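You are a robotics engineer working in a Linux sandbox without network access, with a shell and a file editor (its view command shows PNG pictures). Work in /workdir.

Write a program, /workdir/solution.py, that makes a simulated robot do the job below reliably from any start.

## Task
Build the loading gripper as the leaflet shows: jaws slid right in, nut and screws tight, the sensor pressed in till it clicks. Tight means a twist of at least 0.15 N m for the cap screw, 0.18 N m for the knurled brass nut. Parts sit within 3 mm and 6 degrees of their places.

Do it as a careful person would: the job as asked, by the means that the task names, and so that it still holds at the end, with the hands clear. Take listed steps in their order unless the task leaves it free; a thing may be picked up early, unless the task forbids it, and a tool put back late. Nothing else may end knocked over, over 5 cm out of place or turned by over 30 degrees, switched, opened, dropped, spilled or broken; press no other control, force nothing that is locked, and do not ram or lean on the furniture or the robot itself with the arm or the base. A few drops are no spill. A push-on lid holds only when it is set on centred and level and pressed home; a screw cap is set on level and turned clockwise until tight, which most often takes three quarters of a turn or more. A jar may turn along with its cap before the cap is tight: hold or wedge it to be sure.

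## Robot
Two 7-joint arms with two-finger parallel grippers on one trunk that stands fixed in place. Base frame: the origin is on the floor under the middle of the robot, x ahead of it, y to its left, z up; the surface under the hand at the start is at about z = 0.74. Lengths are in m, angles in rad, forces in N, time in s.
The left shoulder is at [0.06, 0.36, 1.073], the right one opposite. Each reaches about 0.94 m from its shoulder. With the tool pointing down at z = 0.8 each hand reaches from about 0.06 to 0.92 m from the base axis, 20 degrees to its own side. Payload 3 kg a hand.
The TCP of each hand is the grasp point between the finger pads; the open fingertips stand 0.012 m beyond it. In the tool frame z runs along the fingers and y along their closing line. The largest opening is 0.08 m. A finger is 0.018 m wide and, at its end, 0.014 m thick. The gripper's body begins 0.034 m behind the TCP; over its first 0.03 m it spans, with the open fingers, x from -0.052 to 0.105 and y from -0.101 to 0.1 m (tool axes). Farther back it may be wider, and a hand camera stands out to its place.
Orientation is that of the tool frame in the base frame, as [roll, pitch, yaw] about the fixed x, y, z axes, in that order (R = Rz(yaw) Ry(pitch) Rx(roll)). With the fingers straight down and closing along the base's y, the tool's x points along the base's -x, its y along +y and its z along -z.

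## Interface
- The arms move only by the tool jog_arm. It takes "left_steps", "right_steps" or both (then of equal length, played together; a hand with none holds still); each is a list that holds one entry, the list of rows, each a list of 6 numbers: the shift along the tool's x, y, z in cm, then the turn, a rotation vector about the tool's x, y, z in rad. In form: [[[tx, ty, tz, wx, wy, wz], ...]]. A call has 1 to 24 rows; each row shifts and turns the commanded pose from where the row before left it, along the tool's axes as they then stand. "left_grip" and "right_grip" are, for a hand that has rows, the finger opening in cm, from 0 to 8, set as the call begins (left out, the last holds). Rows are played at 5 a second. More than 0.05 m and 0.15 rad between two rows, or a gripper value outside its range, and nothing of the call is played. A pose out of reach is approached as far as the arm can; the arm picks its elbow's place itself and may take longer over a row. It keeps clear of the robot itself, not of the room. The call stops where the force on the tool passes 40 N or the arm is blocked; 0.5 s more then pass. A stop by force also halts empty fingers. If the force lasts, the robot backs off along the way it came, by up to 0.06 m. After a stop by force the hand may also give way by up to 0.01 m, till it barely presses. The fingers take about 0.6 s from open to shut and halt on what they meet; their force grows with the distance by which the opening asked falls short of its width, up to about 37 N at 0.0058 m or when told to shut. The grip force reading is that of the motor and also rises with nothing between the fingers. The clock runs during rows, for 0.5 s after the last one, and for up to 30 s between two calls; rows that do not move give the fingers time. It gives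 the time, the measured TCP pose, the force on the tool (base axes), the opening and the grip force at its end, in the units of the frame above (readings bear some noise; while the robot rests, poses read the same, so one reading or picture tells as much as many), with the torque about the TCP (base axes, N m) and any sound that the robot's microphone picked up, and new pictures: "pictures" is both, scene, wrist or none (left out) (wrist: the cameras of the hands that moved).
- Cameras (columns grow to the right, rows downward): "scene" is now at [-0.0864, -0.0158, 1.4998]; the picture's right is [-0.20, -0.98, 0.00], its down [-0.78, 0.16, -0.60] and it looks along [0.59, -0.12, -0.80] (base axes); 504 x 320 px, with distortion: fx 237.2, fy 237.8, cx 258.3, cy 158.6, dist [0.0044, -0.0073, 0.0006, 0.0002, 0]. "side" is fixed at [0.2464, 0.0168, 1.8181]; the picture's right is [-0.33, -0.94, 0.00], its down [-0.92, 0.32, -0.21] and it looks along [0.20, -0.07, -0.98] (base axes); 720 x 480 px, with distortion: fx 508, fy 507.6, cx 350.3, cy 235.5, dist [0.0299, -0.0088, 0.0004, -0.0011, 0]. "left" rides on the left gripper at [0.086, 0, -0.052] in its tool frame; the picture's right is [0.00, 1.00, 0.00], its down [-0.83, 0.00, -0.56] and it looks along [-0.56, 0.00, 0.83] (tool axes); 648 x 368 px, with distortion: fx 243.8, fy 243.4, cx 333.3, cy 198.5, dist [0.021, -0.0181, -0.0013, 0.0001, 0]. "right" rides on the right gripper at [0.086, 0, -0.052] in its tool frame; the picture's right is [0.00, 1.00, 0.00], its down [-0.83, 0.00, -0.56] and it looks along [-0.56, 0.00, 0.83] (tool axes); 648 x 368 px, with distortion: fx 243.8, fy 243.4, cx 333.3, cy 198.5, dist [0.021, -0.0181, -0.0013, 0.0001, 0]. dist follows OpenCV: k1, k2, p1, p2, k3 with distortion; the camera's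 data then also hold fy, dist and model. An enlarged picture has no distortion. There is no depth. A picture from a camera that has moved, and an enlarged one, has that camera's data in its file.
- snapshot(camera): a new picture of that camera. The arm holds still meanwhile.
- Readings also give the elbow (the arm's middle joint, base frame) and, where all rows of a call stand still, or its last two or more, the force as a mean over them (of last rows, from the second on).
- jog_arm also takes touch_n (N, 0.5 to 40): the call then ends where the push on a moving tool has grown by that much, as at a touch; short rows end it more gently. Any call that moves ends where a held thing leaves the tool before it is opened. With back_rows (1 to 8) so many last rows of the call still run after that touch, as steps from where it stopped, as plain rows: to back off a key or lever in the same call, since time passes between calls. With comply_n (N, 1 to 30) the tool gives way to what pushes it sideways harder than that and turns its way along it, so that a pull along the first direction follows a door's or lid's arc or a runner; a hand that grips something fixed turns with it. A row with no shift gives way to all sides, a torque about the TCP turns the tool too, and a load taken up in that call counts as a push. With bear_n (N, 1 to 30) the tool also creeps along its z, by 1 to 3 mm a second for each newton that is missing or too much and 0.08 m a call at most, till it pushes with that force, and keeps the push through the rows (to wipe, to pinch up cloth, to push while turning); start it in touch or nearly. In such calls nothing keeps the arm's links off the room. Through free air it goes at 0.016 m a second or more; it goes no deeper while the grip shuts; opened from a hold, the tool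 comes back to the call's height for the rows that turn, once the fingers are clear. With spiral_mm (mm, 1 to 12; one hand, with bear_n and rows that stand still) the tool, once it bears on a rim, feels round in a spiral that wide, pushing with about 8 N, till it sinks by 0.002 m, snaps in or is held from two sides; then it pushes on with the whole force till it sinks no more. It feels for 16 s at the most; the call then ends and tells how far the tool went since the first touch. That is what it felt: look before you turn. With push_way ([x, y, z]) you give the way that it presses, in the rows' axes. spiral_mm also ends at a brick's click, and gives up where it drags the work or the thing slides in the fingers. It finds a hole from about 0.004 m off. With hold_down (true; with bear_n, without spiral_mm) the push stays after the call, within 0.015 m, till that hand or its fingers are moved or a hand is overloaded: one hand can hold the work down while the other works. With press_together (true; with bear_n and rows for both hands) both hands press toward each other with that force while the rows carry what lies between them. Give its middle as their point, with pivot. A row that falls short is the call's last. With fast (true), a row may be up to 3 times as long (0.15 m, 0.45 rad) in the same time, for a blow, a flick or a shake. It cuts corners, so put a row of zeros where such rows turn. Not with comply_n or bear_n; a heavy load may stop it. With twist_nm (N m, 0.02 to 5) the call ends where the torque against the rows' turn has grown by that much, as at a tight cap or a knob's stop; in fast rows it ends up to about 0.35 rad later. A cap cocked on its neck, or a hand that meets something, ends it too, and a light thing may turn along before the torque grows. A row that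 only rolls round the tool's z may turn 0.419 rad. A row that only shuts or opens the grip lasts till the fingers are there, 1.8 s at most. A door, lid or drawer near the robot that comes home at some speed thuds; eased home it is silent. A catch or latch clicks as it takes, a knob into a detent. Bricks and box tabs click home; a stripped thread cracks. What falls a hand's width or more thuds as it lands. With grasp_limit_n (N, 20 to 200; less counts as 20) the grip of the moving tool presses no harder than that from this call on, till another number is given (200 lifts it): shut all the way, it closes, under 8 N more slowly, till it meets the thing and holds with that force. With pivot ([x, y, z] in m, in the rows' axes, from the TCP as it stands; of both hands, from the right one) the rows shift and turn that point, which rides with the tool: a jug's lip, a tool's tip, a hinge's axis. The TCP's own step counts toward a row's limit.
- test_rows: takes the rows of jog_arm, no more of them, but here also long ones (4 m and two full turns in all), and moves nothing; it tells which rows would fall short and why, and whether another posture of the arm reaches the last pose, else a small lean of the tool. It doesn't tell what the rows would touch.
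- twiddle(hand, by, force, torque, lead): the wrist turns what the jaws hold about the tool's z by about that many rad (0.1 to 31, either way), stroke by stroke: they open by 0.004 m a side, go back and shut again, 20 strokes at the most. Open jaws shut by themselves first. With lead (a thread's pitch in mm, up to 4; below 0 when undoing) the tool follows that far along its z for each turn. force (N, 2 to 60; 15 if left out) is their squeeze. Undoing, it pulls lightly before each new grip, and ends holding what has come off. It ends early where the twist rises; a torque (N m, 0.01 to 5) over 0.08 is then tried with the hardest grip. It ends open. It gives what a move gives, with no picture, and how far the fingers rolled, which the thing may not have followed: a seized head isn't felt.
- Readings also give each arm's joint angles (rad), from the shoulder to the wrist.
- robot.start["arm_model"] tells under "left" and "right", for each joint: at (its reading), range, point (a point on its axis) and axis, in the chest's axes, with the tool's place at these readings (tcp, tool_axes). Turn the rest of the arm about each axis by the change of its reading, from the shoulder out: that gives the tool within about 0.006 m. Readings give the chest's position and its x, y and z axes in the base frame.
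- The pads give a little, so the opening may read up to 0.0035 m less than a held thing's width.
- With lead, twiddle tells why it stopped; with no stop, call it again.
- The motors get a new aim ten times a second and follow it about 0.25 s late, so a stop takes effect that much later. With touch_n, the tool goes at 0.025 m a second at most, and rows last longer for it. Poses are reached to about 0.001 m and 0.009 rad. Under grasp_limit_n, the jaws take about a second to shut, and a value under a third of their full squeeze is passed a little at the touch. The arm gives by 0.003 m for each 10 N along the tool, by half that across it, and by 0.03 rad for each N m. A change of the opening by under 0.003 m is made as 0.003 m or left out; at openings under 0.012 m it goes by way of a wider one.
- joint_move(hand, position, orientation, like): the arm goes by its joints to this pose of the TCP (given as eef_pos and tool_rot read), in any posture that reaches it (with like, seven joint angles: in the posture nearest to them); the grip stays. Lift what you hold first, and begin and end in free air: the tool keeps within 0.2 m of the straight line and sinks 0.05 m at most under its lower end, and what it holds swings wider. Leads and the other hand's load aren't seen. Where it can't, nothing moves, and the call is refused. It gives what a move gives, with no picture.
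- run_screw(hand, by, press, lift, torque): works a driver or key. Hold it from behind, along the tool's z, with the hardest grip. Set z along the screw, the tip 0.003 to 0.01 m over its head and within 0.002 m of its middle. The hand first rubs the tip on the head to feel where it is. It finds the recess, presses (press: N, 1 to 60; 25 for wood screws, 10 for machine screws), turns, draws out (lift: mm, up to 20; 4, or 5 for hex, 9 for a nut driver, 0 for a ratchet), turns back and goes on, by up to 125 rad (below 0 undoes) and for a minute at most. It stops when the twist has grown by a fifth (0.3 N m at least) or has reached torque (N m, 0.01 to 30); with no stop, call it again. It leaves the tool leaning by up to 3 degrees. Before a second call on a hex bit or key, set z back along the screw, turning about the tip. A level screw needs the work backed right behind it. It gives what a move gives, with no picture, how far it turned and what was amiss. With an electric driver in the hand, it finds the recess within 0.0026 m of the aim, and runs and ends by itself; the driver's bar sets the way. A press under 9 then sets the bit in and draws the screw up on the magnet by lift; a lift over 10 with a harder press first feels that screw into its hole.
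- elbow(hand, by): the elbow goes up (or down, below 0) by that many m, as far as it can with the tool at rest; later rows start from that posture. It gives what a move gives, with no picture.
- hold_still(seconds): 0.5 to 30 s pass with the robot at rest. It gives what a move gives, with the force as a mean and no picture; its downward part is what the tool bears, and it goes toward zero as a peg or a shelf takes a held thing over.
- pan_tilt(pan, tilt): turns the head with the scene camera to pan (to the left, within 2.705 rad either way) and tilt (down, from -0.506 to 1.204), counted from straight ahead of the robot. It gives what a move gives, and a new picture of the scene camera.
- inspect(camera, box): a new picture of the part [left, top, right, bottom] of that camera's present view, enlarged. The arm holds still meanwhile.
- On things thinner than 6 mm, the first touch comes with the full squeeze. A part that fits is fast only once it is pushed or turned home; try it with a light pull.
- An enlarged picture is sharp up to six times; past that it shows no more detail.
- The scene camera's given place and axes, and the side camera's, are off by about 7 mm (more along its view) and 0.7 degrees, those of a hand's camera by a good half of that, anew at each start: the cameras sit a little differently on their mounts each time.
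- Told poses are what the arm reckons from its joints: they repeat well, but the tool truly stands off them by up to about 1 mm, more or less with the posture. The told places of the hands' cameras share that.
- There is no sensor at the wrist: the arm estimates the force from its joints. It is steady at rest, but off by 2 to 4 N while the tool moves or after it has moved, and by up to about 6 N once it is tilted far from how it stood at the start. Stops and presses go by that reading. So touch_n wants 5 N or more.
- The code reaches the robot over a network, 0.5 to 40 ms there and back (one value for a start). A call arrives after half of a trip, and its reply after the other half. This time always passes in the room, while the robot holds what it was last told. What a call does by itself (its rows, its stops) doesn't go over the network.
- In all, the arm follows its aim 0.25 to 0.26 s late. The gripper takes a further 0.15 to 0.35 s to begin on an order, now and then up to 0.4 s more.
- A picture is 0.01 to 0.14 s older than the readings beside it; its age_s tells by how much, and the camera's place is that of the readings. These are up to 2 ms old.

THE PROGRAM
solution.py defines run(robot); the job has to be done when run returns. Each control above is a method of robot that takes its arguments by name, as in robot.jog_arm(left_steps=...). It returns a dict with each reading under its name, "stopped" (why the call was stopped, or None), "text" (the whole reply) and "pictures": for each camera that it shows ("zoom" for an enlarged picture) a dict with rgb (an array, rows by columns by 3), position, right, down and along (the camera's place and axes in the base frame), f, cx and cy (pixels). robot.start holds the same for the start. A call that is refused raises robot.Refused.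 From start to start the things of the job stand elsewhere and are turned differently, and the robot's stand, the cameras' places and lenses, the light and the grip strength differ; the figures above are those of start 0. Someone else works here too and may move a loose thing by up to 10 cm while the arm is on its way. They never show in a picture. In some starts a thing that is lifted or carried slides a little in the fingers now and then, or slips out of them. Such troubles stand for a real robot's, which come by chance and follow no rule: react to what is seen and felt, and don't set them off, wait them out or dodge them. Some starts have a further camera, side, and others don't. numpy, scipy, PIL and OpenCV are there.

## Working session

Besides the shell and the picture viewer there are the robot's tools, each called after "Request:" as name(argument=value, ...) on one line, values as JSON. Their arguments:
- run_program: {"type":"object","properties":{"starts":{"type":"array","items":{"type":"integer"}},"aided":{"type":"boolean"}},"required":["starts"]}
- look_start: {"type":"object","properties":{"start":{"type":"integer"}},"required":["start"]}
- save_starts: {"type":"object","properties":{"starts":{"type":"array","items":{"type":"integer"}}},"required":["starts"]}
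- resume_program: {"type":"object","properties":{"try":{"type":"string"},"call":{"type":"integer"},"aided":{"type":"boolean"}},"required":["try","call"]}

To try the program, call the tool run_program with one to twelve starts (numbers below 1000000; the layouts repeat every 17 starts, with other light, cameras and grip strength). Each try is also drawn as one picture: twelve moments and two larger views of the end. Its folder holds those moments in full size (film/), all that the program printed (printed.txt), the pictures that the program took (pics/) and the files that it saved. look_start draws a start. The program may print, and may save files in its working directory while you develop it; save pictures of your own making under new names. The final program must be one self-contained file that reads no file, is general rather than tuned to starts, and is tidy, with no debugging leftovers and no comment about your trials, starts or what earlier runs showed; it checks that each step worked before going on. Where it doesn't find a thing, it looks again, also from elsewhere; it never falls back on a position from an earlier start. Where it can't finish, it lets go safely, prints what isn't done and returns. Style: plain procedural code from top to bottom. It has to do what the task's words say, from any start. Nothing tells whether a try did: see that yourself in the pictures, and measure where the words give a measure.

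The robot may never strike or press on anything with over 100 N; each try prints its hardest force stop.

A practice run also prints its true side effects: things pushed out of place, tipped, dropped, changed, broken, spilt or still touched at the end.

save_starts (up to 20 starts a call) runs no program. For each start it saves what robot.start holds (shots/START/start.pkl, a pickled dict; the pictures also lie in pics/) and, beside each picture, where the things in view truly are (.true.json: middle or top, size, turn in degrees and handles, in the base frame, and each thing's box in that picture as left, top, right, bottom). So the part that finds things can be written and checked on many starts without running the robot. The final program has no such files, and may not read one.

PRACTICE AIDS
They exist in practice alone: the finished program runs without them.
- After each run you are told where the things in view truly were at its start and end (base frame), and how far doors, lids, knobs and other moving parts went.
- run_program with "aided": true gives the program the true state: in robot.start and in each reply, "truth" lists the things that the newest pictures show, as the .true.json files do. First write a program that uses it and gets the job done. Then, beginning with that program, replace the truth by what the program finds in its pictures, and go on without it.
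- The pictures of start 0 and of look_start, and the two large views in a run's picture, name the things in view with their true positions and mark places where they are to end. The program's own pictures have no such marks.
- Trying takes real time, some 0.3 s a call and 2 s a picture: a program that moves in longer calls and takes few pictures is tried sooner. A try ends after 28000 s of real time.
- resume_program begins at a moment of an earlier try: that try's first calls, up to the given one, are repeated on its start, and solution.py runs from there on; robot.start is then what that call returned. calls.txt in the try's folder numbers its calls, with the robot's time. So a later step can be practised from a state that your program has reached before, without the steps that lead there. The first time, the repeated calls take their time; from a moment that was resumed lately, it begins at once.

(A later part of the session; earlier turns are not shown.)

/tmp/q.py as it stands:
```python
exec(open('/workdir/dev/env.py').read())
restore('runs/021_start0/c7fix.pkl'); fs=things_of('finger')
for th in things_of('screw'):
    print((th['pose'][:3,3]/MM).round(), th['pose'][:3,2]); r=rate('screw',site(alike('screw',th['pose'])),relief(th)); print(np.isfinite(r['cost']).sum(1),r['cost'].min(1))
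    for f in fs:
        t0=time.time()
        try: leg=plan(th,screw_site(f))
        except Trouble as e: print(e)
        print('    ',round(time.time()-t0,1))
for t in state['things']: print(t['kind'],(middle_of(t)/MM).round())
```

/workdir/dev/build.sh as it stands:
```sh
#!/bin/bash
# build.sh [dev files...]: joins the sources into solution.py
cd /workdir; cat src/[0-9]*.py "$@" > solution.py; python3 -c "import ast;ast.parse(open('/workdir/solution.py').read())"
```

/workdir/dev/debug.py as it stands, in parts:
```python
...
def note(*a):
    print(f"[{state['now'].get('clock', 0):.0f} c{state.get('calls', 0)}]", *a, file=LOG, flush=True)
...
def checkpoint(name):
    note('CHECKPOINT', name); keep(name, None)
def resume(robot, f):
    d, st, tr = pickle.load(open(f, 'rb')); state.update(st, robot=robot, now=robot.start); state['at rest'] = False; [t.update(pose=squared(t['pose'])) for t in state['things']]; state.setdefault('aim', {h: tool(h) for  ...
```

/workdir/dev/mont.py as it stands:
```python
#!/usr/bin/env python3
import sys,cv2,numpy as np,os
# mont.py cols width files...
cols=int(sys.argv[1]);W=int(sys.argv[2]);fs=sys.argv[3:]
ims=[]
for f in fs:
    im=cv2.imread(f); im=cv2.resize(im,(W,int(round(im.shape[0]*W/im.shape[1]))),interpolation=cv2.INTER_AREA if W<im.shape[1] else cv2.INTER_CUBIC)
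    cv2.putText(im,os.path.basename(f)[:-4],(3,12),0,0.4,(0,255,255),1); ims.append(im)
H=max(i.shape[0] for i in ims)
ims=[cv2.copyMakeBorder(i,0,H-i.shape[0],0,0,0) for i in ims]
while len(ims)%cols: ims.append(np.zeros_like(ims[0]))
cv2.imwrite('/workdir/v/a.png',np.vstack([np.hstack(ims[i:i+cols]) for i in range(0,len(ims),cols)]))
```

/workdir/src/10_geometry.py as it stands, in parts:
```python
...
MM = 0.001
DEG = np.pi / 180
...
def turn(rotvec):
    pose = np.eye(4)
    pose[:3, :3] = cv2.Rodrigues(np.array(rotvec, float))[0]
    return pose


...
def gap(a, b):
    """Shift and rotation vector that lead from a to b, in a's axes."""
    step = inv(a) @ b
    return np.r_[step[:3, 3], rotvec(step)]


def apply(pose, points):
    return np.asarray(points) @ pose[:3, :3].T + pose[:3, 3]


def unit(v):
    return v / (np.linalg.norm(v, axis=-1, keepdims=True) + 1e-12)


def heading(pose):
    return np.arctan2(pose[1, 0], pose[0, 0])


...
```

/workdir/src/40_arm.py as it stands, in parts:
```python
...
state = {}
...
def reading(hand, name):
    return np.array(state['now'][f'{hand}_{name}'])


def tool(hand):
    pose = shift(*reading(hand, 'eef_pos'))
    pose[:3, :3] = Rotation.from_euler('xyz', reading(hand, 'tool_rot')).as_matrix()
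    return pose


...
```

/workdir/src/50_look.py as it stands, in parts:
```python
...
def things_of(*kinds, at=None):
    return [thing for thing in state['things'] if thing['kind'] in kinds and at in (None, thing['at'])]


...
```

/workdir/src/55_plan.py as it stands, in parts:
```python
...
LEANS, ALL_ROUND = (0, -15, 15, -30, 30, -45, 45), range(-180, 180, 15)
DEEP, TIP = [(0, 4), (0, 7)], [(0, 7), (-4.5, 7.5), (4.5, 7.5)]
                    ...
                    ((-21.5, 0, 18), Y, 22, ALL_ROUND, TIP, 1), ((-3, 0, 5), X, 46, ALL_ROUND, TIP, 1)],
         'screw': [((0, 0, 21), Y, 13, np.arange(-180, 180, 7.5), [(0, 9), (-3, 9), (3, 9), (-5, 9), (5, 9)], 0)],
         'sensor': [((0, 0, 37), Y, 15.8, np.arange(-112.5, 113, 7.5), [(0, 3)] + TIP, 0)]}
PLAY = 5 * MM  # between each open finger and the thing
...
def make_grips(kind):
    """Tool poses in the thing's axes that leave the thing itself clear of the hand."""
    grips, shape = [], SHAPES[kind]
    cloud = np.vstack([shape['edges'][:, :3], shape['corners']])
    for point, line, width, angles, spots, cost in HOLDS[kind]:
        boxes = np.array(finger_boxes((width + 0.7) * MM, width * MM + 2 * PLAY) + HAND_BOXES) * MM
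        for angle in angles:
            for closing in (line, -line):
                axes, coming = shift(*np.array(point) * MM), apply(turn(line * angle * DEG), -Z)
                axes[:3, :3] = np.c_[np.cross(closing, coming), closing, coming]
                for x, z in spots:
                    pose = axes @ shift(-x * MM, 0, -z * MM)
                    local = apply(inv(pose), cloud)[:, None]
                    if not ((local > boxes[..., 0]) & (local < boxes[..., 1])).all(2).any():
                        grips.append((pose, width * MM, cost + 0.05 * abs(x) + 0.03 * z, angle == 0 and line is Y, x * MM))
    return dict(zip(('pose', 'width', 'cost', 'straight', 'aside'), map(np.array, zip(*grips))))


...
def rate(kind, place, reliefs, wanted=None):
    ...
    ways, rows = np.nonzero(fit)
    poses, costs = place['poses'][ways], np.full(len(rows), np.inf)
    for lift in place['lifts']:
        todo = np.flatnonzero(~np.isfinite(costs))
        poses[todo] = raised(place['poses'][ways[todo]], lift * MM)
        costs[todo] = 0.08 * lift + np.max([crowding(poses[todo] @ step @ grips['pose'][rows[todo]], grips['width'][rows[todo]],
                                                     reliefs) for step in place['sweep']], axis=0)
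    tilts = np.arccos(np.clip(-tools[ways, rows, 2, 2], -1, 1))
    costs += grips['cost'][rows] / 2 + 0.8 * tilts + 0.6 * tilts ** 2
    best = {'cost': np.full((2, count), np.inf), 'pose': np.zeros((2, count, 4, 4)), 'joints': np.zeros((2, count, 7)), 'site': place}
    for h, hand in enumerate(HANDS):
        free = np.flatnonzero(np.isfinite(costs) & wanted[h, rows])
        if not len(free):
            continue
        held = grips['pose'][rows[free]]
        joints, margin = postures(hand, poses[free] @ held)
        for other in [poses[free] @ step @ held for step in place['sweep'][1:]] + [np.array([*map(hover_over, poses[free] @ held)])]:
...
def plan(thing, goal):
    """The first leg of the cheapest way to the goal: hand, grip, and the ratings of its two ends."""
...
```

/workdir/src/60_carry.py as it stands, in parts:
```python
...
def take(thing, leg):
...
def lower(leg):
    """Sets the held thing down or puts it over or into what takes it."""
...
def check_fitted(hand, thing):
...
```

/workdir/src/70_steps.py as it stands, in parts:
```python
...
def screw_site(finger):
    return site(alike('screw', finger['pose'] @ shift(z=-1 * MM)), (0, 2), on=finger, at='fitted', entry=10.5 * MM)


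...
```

```bash
cd /workdir; python3 - <<'EOF'
def sub(f, a, b, n=1):
    s=open(f).read(); assert a in s, (f,a); open(f,'w').write(s.replace(a,b,n))
f='src/55_plan.py'
sub(f,"0.8 * tilts + 0.6 * tilts ** 2","0.5 * tilts + 1.1 * tilts ** 2")
sub(f,"[(0, 9), (-3, 9), (3, 9), (-5, 9), (5, 9)], 0)],","""[(0, 9), (-3, 9), (3, 9), (-5, 9), (5, 9)], 0),
                   ((0, 0, 12.8), (-0.164, 0, 0.986), 26.2, LEANS[:5], [(0, 8.7), (-5, 9.5), (5, 9.5)], 1)],""")
sub(f,"[(0, 3)] + TIP, 0)]}","""[(0, 3)] + TIP, 0),
                    ((0, 0, 23), Z, 46.5, LEANS[:5], [(0, 7), (-5, 8), (5, 8)], 1.5)]}""")
sub(f,"""        boxes = np.array(finger""","""        line = unit(np.array(line, float))
        square = -Z if abs(line[2]) < 0.5 else np.cross(line, Y)
        boxes = np.array(finger""")
sub(f,"apply(turn(line * angle * DEG), -Z)","apply(turn(line * angle * DEG), square)")
sub(f,"angle == 0 and line is Y, x * MM","angle == 0 and line[1] == 1, x * MM")
EOF
python3 /tmp/q.py | head -22
cat > dev/e6.py <<'EOF'
def say(tag,h,r):
    note(tag,(tool(h)[:3,3]/MM).round(1),round(heading(tool(h))/DEG),'F',reading(h,'force'),'T',reading(h,'torque'),'w',reading(h,'width'),reading(h,'grip_force'),
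         [l for l in r['text'].splitlines() if not l.startswith(('left_','right_','chest','head','clock','left j','right j'))])
def run(robot):
    resume(robot,'/workdir/runs/021_start0/c7fix.pkl'); state['calls']=284
    try:
        f=things_of('finger')[0]; th=things_of('screw')[1]
        leg=plan(th,screw_site(f)); take(th,leg); lower(leg); h=leg['hand']
        th['pose']=check_fitted(h,th); note('screw in finger',gap(f['pose'],th['pose'])/MM)
        checkpoint('c8')
    except Trouble as e: note('TROUBLE',e); print(e)
EOF
dev/build.sh dev/debug.py dev/e6.py
```

```text
[ 550. -344.  744.] [0.871 0.463 0.164]
[ 0 34] [  inf 0.505]
plan screw right to table 6.94 0.61 0.68 tilts [9, 9] grip [-9.  0. 21.]
     19.4
plan screw right to table 6.93 0.51 0.67 tilts [2, 2] grip [-8.923  0.    22.175]
     18.6
plan screw right to fitted 4.13 0.94 3.19 tilts [6, 75] grip [-8.693  0.    23.329]
     2.0
[ 427. -305.  744.] [-0.956  0.244  0.164]
[148 120] [0.154 0.634]
plan screw left to fitted 2.61 0.49 2.11 tilts [21, 60] grip [-7.794  0.    25.5  ]
     2.1
plan screw left to fitted 2.71 0.49 2.22 tilts [21, 60] grip [-7.794  0.    25.5  ]
     2.1
plan screw right to fitted 3.86 2.36 1.5 tilts [43, 37] grip [-7.859  0.    26.314]
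     2.1
[ 575. -205.  744.] [0.954 0.253 0.164]
[11 13] [2.345 1.355]
plan screw right to table 8.33 1.36 1.05 tilts [1, 15] grip [ 5.65  9.08 13.74]
     18.2
plan screw right to table 8.14 1.36 1.05 tilts [1, 15] grip [ 5.65  9.08 13.74]
     17.9
```

Request:
resume_program(try="021_start0", call=284)

```text
start 0: the program ran to its end; ended at 495 s after 3 calls; force stops 0; side effects: none; picture: runs/022_start0/film.png
truly, at the start (base frame, m): base jaw middle [0.61, 0.056, 0.757], turned 103.0 degrees; gripper finger middle [0.346, 0.01, 0.765], turned -73.0 degrees; base jaw middle [0.527, 0.054, 0.757], turned 45.0 degrees; gripper finger middle [0.441, 0.242, 0.765], turned -120.0 degrees; base jaw middle [0.513, 0.163, 0.757], turned -36.0 degrees; gripper finger middle [0.522, 0.292, 0.765], turned -138.0 degrees; bronze ring middle [0.522, -0.184, 0.752], turned 47.0 degrees; blue buffer middle [0.384, 0.171, 0.747], turned -87.0 degrees; pusher star middle [0.42, -0.188, 0.747], turned -148.0 degrees; cap screw middle [0.588, -0.203, 0.745], turned 140.0 degrees; cap screw middle [0.414, -0.303, 0.745], turned 37.0 degrees; cap screw middle [0.562, -0.339, 0.745], turned 153.0 degrees; knurled brass nut middle [0.442, -0.463, 0.746], turned 117.0 degrees; green sensor middle [0.565, -0.5, 0.749], turned 10.0 degrees; cross-handled hex key middle [0.652, -0.345, 0.798], turned -83.0 degrees; screw rack middle [0.51, -0.34, 0.754], turned -90.0 degrees
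truly, at the end (base frame, m): base jaw middle [0.581, -0.034, 0.813], turned 60.0 degrees; gripper finger middle [0.581, -0.108, 0.848], turned -60.0 degrees; base jaw middle [0.518, -0.07, 0.813], turned -180.0 degrees; gripper finger middle [0.583, -0.032, 0.848], turned 60.0 degrees; base jaw middle [0.58, -0.106, 0.813], turned -60.0 degrees; gripper finger middle [0.516, -0.069, 0.848], turned 180.0 degrees; bronze ring middle [0.56, -0.07, 0.808], turned 176.0 degrees; blue buffer middle [0.56, -0.07, 0.827], turned -43.0 degrees; pusher star middle [0.555, -0.079, 0.84], turned 150.0 degrees; cap screw middle [0.588, -0.203, 0.745], turned 140.0 degrees; cap screw middle [0.414, -0.303, 0.745], turned 37.0 degrees; cap screw middle [0.562, -0.339, 0.745], turned 153.0 degrees; knurled brass nut middle [0.56, -0.07, 0.853], turned -99.0 degrees; green sensor middle [0.565, -0.5, 0.749], turned 10.0 degrees; screw rack middle [0.51, -0.34, 0.754], turned -90.0 degrees; cross-handled hex key middle [0.652, -0.345, 0.798], turned -83.0 degrees
things have been moved
```

```bash
cd /workdir; sed 's/  */ /g' runs/022_start0/log.txt | cut -c1-520; dev/mont.py 3 520 runs/022_start0/s0*.jpg
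```

```text
[489 c284] plan screw left to fitted 2.61 0.49 2.11 tilts [21, 60] grip [-7.794 0. 25.5 ]
[495 c287] gone sensor 0.2882030084021861
[495 c287] TROUBLE things have been moved
[ WARN:0@0.007] global loadsave.cpp:275 findDecoder imread_('runs/022_start0/s0*.jpg'): can't open/read file: check file path/integrity
Traceback (most recent call last):
  File "/workdir/dev/mont.py", line 7, in <module>
    im=cv2.imread(f); im=cv2.resize(im,(W,int(round(im.shape[0]*W/im.shape[1]))),interpolation=cv2.INTER_AREA if W<im.shape[1] else cv2.INTER_CUBIC)
                                                    ^^^^^^^^
AttributeError: 'NoneType' object has no attribute 'shape'
```

View /workdir/v/a.png

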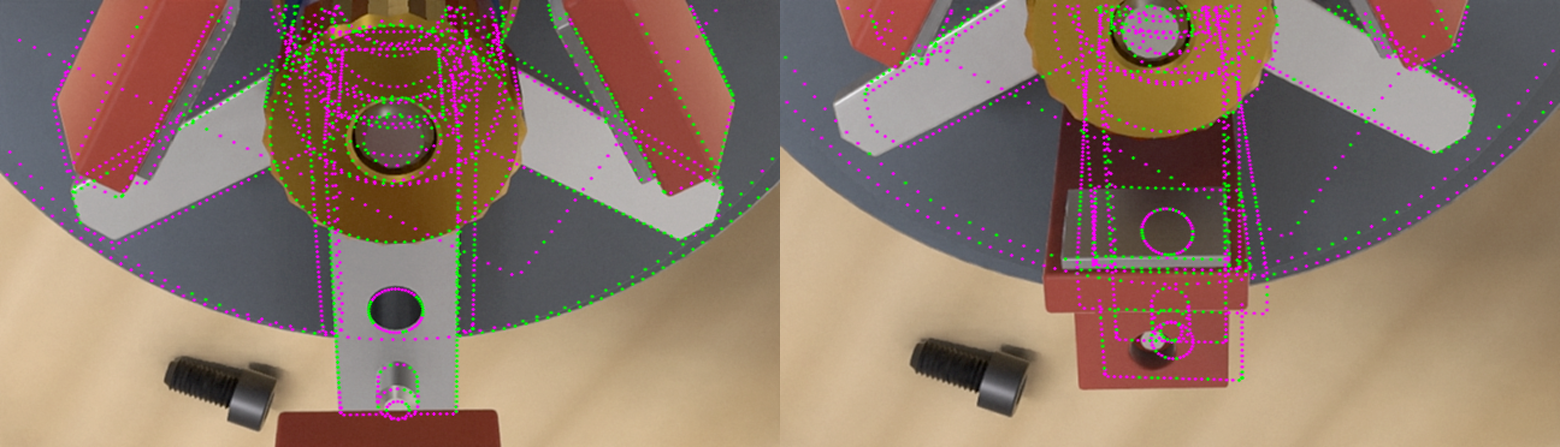

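```bash
cd /workdir; ls src dev; wc -l src/*.py; cat dev/build.sh; cat dev/debug.py; cat dev/e6.py
```

```text
dev:
ba.py
build.sh
debug.py
dimfit.py
dims.py
dims2.py
dims3.py
e1.py
e2.py
e3.py
e4.py
e5.py
e6.py
e7.py
env.py
lib0.py
meas.py
mont.py
t1.py
t2.py
t3.py
t4.py
t5.py
t_body.py

src:
10_geometry.py
20_shapes.py
25_parts.py
30_fit.py
35_find.py
40_arm.py
45_room.py
50_look.py
55_plan.py
60_carry.py
70_steps.py
   73 src/10_geometry.py
   85 src/20_shapes.py
  162 src/25_parts.py
  121 src/30_fit.py
  273 src/35_find.py
  165 src/40_arm.py
  121 src/45_room.py
  121 src/50_look.py
  165 src/55_plan.py
  228 src/60_carry.py
   36 src/70_steps.py
 1550 total
#!/bin/bash
# build.sh [dev files...]: joins the sources into solution.py
cd /workdir; cat src/[0-9]*.py "$@" > solution.py; python3 -c "import ast;ast.parse(open('/workdir/solution.py').read())"


import pickle, time
np.set_printoptions(precision=3, suppress=True, linewidth=200)
LOG = open('log.txt', 'w')
def note(*a):
    print(f"[{state['now'].get('clock', 0):.0f} c{state.get('calls', 0)}]", *a, file=LOG, flush=True)
def keep(name, data):
    if name == 'survey':
        data = [[{k: v for k, v in w.items() if k in ('rgb', 'camera', 'f', 'centre', 'hand', 'tool', 'opening', 'told', 'noise')} for w in vs] for vs in data]
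    pickle.dump((data, {k: v for k, v in state.items() if k not in ('robot', 'now')}, list(TRUTH.values())), open(name + '.pkl', 'wb'))
TRUTH = {}
plain_call = call
def call(name, **a):
    r = plain_call(name, **a); state['calls'] = state.get('calls', 0) + 1
    for t in r.get('truth', []): TRUTH[(t['name'], tuple(t['centre']))] = t
    return r
def show(view, shape, pose, others=()):
    im = (255 * (view['rgb'][..., ::-1] / 255) ** 0.8).astype(np.uint8).copy()
    p, t = seen_edges(view, shape, pose, others)
    if len(p):
        px, n, o, s = find_edges(view, pose, p, t, 3); m, w = choose_edges(o, s, 1.0)
        for (u, v), mm, ww in zip(px, m, w):
            cv2.circle(im, (int(u * 16), int(v * 16)), 14, (0, 255, 0) if abs(mm) < 1.5 and ww > .1 else (255, 0, 255), -1, cv2.LINE_AA, 4)
    cv2.imwrite(f"s{state['calls']:04d}.jpg", im)
    pickle.dump(({k: v for k, v in view.items() if k in ('rgb', 'camera', 'f', 'centre', 'hand', 'tool', 'opening')}, [k for k in SHAPES if SHAPES[k] is shape][0], pose,
                 [(t['kind'], t['pose'], t['at']) for t in state['things']], {h: (t['kind'], p) for h, (t, p) in state['held'].items()}), open(f"s{state['calls']:04d}.pkl", 'wb'))
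def checkpoint(name):
    note('CHECKPOINT', name); keep(name, None)
def resume(robot, f):
    d, st, tr = pickle.load(open(f, 'rb')); state.update(st, robot=robot, now=robot.start); state['at rest'] = False; [t.update(pose=squared(t['pose'])) for t in state['things']]; state.setdefault('aim', {h: tool(h) for h in HANDS})
def say(tag,h,r):
    note(tag,(tool(h)[:3,3]/MM).round(1),round(heading(tool(h))/DEG),'F',reading(h,'force'),'T',reading(h,'torque'),'w',reading(h,'width'),reading(h,'grip_force'),
         [l for l in r['text'].splitlines() if not l.startswith(('left_','right_','chest','head','clock','left j','right j'))])
def run(robot):
    resume(robot,'/workdir/runs/021_start0/c7fix.pkl'); state['calls']=284
    try:
        f=things_of('finger')[0]; th=things_of('screw')[1]
        leg=plan(th,screw_site(f)); take(th,leg); lower(leg); h=leg['hand']
        th['pose']=check_fitted(h,th); note('screw in finger',gap(f['pose'],th['pose'])/MM)
        checkpoint('c8')
    except Trouble as e: note('TROUBLE',e); print(e)
```

```bash
cd /workdir; cat src/10_geometry.py src/20_shapes.py src/25_parts.py
```

```text
import cv2
import numpy as np
from scipy.optimize import least_squares
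from scipy.spatial import ConvexHull, cKDTree
from scipy.spatial.transform import Rotation

MM = 0.001
DEG = np.pi / 180
X, Y, Z = np.eye(3)


# ---------------------------------------------------------------- poses (4 x 4 matrices)

def shift(x=0.0, y=0.0, z=0.0):
    pose = np.eye(4)
    pose[:3, 3] = x, y, z
    return pose


def turn(rotvec):
    pose = np.eye(4)
    pose[:3, :3] = cv2.Rodrigues(np.array(rotvec, float))[0]
    return pose


def nudge(six):
    """Pose made of a shift and a rotation vector."""
    return shift(*six[:3]) @ turn(six[3:])


def inv(pose):
    out = np.eye(4)
    out[:3, :3] = pose[:3, :3].T
    out[:3, 3] = -pose[:3, :3].T @ pose[:3, 3]
    return out


def rotvec(pose):
    return Rotation.from_matrix(pose[:3, :3]).as_rotvec()


def squared(pose):
    """The pose without the rounding errors in its axes."""
    return nudge(np.r_[pose[:3, 3], rotvec(pose)])


def gap(a, b):
    """Shift and rotation vector that lead from a to b, in a's axes."""
    step = inv(a) @ b
    return np.r_[step[:3, 3], rotvec(step)]


def apply(pose, points):
    return np.asarray(points) @ pose[:3, :3].T + pose[:3, 3]


def unit(v):
    return v / (np.linalg.norm(v, axis=-1, keepdims=True) + 1e-12)


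def heading(pose):
    return np.arctan2(pose[1, 0], pose[0, 0])


def wrap(angle, period=2 * np.pi):
    return (angle + period / 2) % period - period / 2


def placed(pose, point):
    """The same orientation at another place."""
    out = pose.copy()
    out[:3, 3] = point
    return out


# ---------------------------------------------------------------- shapes of the things (given in mm)
# A shape holds sample points on its sharp edges, rows for the outlines of its round faces,
# convex solids with their colours, and a filling of points inside them.

def new_shape(step=1.0):
    return {'step': step, 'edges': [], 'rounds': [], 'solids': []}


def add_line(shape, a, b):
    a, b = np.array(a, float), np.array(b, float)
    n = max(1, int(np.linalg.norm(b - a) / shape['step']))
    for s in (np.arange(n) + 0.5) / n:
        shape['edges'].append(np.r_[(a + s * (b - a)) * MM, unit(b - a)])


def add_path(shape, points, closed=True):
    points = list(points)
    for a, b in zip(points, points[1:] + points[:1] if closed else points[1:]):
        add_line(shape, a, b)


def add_circle(shape, r, z, x=0.0, y=0.0, step=None):
    n = max(16, int(2 * np.pi * r / (step or shape['step'])))
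    for a in np.arange(n) * 2 * np.pi / n:
        c, s = np.cos(a), np.sin(a)
        shape['edges'].append(np.array([(x + r * c) * MM, (y + r * s) * MM, z * MM, -s, c, 0]))


def add_solid(shape, points, colour):
    points = np.array(points, float) * MM
    hull = ConvexHull(points)
    planes = np.unique(np.round(hull.equations, 6), axis=0)
    shape['solids'].append({'points': points[hull.vertices], 'planes': planes, 'colour': colour})


def add_box(shape, xs, ys, zs, colour):
    add_solid(shape, [(x, y, z) for x in xs for y in ys for z in zs], colour)


def add_prism(shape, low, high, colour):
    """Convex prism between two outlines, with all its edges."""
    add_path(shape, low)
    add_path(shape, high)
    for a, b in zip(low, high):
        add_line(shape, a, b)
    add_solid(shape, list(low) + list(high), colour)


def add_round(shape, profile, colour, x=0.0, y=0.0, rims=None):
    """Convex turned piece from (radius, height) pairs, bottom first; rims picks its sharp circles."""
    for i in range(len(profile)) if rims is None else rims:
        add_circle(shape, *profile[i], x, y)
    for (r0, z0), (r1, z1) in zip(profile, profile[1:]):
        normal = unit(np.array([z1 - z0, r0 - r1], float))
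        n = int((z1 - z0) / shape['step'])
        for s in (np.arange(n) + 0.5) / max(n, 1):
            shape['rounds'].append(np.r_[np.array([x, y, z0 + s * (z1 - z0), r0 + s * (r1 - r0)]) * MM, normal])
    around = np.arange(20) * np.pi / 10
    add_solid(shape, [(x + r * np.cos(a), y + r * np.sin(a), z) for r, z in profile for a in around], colour)


def level(outline, z):
    return [(x, y, z) for x, y in outline]


def spun(outline, angle):
    c, s = np.cos(angle), np.sin(angle)
    return [(c * x - s * y, s * x + c * y) for x, y in outline]


def finish(shape):
    shape['edges'] = np.array(shape['edges']).reshape(-1, 6)
    shape['rounds'] = np.array(shape['rounds']).reshape(-1, 6)
    shape['corners'] = np.vstack([solid['points'] for solid in shape['solids']])
    shape['middle'] = (shape['corners'].min(0) + shape['corners'].max(0)) / 2
    shape['radius'] = np.linalg.norm(shape['corners'] - shape['middle'], axis=1).max()
    cloud = np.random.default_rng(0).uniform(shape['corners'].min(0), shape['corners'].max(0), (3000, 3))
    colours = np.full(len(cloud), '', object)
    for solid in shape['solids']:
        colours[(cloud @ solid['planes'][:, :3].T + solid['planes'][:, 3]).max(1) < 0] = solid['colour']
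    cloud, colours = cloud[colours != ''][:60], colours[colours != ''][:60]
    shape['filling'] = {colour: cloud[colours == colour] for colour in sorted(set(colours), key=list(colours).count)[::-1]}
    return shape


CHUCK_FLOOR = 56 * MM
HOLDER_OUT = 101.5 * MM


def chuck_shape():
    """The round body; z = 0 is the floor of its slots, x runs out along one of them."""
    shape = new_shape(2.0)
    add_round(shape, [(76, -7.6), (76, -0.8), (75.2, 0)], 'slate', rims=[0, 1])
    add_round(shape, [(64, -56), (64, -8)], 'slate', rims=[])
    add_round(shape, [(7, 0), (7, 49.5), (6, 50.5)], 'steel', rims=[1])
    add_round(shape, [(4, 50.5), (4, 62.1), (3, 63.1)], 'steel', rims=[2])
    for k in range(3):
        for half, inner, z0, z1 in ((13.7, 20.5, 0, 7.05), (9.6, 17.3, 7.05, 14.1)):
            a = np.arcsin(half / 63.9)
            arc = [(63.9 * np.cos(t), 63.9 * np.sin(t)) for t in np.linspace(a, 120 * DEG - a, 25)]
            outline = spun([(inner, half)] + arc + spun([(inner, -half)], 120 * DEG), k * 120 * DEG)
            add_solid(shape, level(outline[::2], z0) + level(outline[::2], z1)
                      + level([outline[1], outline[-2]], z0) + level([outline[1], outline[-2]], z1), 'slate')
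            add_path(shape, level(outline, z0))
            if z0:
                add_path(shape, level(outline, z1))
            for corner in outline[:2] + outline[-2:]:
                add_line(shape, corner + (z0,), corner + (z1,))
    return finish(shape)


def holder_shape():
    """The sensor's socket; x points away from the body."""
    shape = new_shape()
    add_round(shape, [(11, 0), (11, 54.2), (10.2, 55)], 'slate', rims=[1])
    add_circle(shape, 7.6, 55)
    add_circle(shape, 6.3, 53.7)
    return finish(shape)


def plate_shape():
    """The base plate with the socket's arm, in the socket's axes."""
    shape = new_shape(3.0)
    outline = [(x - 101.5, y) for x, y in spun([(69, 69), (-69, 69), (-69, -69), (69, -69)], -120 * DEG)]
    add_prism(shape, level(outline, 0), level(outline, 10), 'slate')
    add_box(shape, (-40, 0), (-7, 7), (0, 17), 'slate')
    return finish(shape)


def sleeve_shape(radius, height, colour):
    shape = new_shape()
    add_round(shape, [(radius - 1.2, 0), (radius, 1.2), (radius, height - 1.2), (radius - 1.2, height)], colour)
    for z, into in ((0, 1.2), (height, -1.2)):
        add_circle(shape, 8.55, z)
        add_circle(shape, 7.35, z + into)
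    shape['solids'] = []
    for k in range(10):
        add_solid(shape, [(r * np.cos(a), r * np.sin(a), z) for a in (2 * k + np.array([-0.3, 1, 2.3])) * 18 * DEG
                          for r, z in ((7.9, 1.2), (9.1, 0), (radius - 1.2, 0), (radius, 1.2), (radius, height - 1.2),
                                       (radius - 1.2, height), (9.1, height), (7.9, height - 1.2))
                          if r > 10 or abs(a - (2 * k + 1) * 18 * DEG) > 0.1], colour)
    return finish(shape)


def nut_shape():
    shape = new_shape()
    add_round(shape, [(12.5, 0), (13.3, 1), (13.3, 11), (12.5, 12)], 'brass', rims=[0, 3])
    add_circle(shape, 4.85, 0)
    add_circle(shape, 4.85, 12)
    return finish(shape)


def star_shape():
    shape = new_shape()
    add_round(shape, [(11.5, 0), (12, 0.45), (12, 12.45), (11.4, 13.05)], 'steel', rims=[1, 2, 3])
    for radius, z in ((7.35, 0.45), (7.35, 12.55), (7.8, 13.05)):
        add_circle(shape, radius, z)
    for k in range(3):
        outline = spun([(9, 5.5), (43.7, 4.3), (45.7, 0), (43.7, -4.3), (9, -5.5)], k * 120 * DEG)
        add_prism(shape, level(outline, 0.45), level(outline, 3.95), 'steel')
    return finish(shape)


def jaw_shape():
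    """x runs from the nose to the end with the pin."""
    shape = new_shape()
    for half, nose, z0, z1 in ((12.8, 11.3, 0, 6.1), (9.05, 7, 6.1, 27)):
        outline = [(26, half), (-22, half), (-26, nose), (-26, -nose), (-22, -half), (26, -half)]
        add_prism(shape, level(outline, z0), level(outline, z1), 'steel')
    add_circle(shape, 4, 27, x=6, step=0.5)
    add_round(shape, [(3, 27), (3, 32.7), (1.7, 34)], 'steel', x=19)
    return finish(shape)


def finger_shape():
    """The origin lies under the screw hole, x runs from the upright to the pin hole."""
    shape = new_shape()
    outline = [(20, 0), (20, 9.5), (-16.9, 9.5), (-16.9, 39.6), (-20.9, 50), (-26, 50), (-26, 0)]
    for y in (-11, 11):
        add_path(shape, [(x, y, z) for x, z in outline])
    for x, z in outline:
        add_line(shape, (x, -11, z), (x, 11, z))
    add_box(shape, (-26, 20), (-11, 11), (0, 9.5), 'red')
    add_solid(shape, [(x, y, z) for x, z in outline[3:] + [(-16.9, 0)] for y in (-11, 11)], 'red')
    pad = [(-26, 9.1), (-27.4, 9.1), (-27.4, -9.1), (-26, -9.1)]
    add_prism(shape, level(pad, 34.3), level(pad, 49.3), 'steel')
    for z in (0, 9.5):
        add_circle(shape, 4.45, z, step=0.6)
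        add_circle(shape, 3.3, z, x=13, step=0.6)
    return finish(shape)


def screw_shape():
    shape = new_shape(0.5)
    add_round(shape, [(2.7, 0), (3.9, 1.3), (3.9, 17)], 'black', rims=[0])
    add_round(shape, [(6.5, 17), (6.5, 25)], 'black')
    return finish(shape)


def sensor_shape():
    shape = new_shape(0.7)
    add_round(shape, [(4.4, 0), (6, 1.5), (6, 21.1)], 'steel', rims=[0, 1])
    add_round(shape, [(9.5, 21.1), (9.5, 25.1)], 'steel')
    add_round(shape, [(7.9, 25.1), (7.9, 43.6), (5.2, 46)], 'green', rims=[0, 2])
    return finish(shape)


RACK_TOP = 28
SCREW_HOLES = (-65, -25, 15)
SENSOR_HOLE = 62


def rack_shape():
    shape = new_shape(2.0)
    outline = [(85, 20), (-85, 20), (-85, -20), (85, -20)]
    add_prism(shape, level(outline, 0), level(outline, RACK_TOP), 'wood')
    for x in SCREW_HOLES:
        add_circle(shape, 4.26, RACK_TOP, x=x, step=0.6)
    add_circle(shape, 6.5, RACK_TOP, x=SENSOR_HOLE, step=0.6)
    return finish(shape)


def key_shape():
    """The hex key upright in its stand."""
    shape = new_shape(2.0)
    outline = [(25, 25), (-25, 25), (-25, -25), (25, -25)]
    add_prism(shape, level(outline, 0), level(outline, 40), 'steel')
    add_round(shape, [(3.1, 40), (3.1, 93)], 'black', rims=[])
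    outline = [(35, 8.5), (-35, 8.5), (-35, -8.5), (35, -8.5)]
    add_prism(shape, level(outline, 93.5), level(outline, 110.5), 'orange')
    return finish(shape)


def leaflet_shape():
    """The origin is the middle of its lower edge, x points behind it."""
    shape = new_shape(5.0)
    add_solid(shape, [(x, y, z) for x, z in ((0, 0), (134, 266), (193, 0)) for y in (-210, 210)], 'paper')
    add_path(shape, [(134, -210, 266), (0, -210, 0), (0, 210, 0), (134, 210, 266)], closed=False)
    return finish(shape)


SHAPES = {'chuck': chuck_shape(), 'holder': holder_shape(), 'plate': plate_shape(), 'rack': rack_shape(),
          'key': key_shape(), 'leaflet': leaflet_shape(), 'ring': sleeve_shape(16, 24, 'bronze'),
          'buffer': sleeve_shape(13, 14, 'blue'), 'nut': nut_shape(), 'star': star_shape(), 'jaw': jaw_shape(),
          'finger': finger_shape(), 'screw': screw_shape(), 'sensor': sensor_shape()}
```

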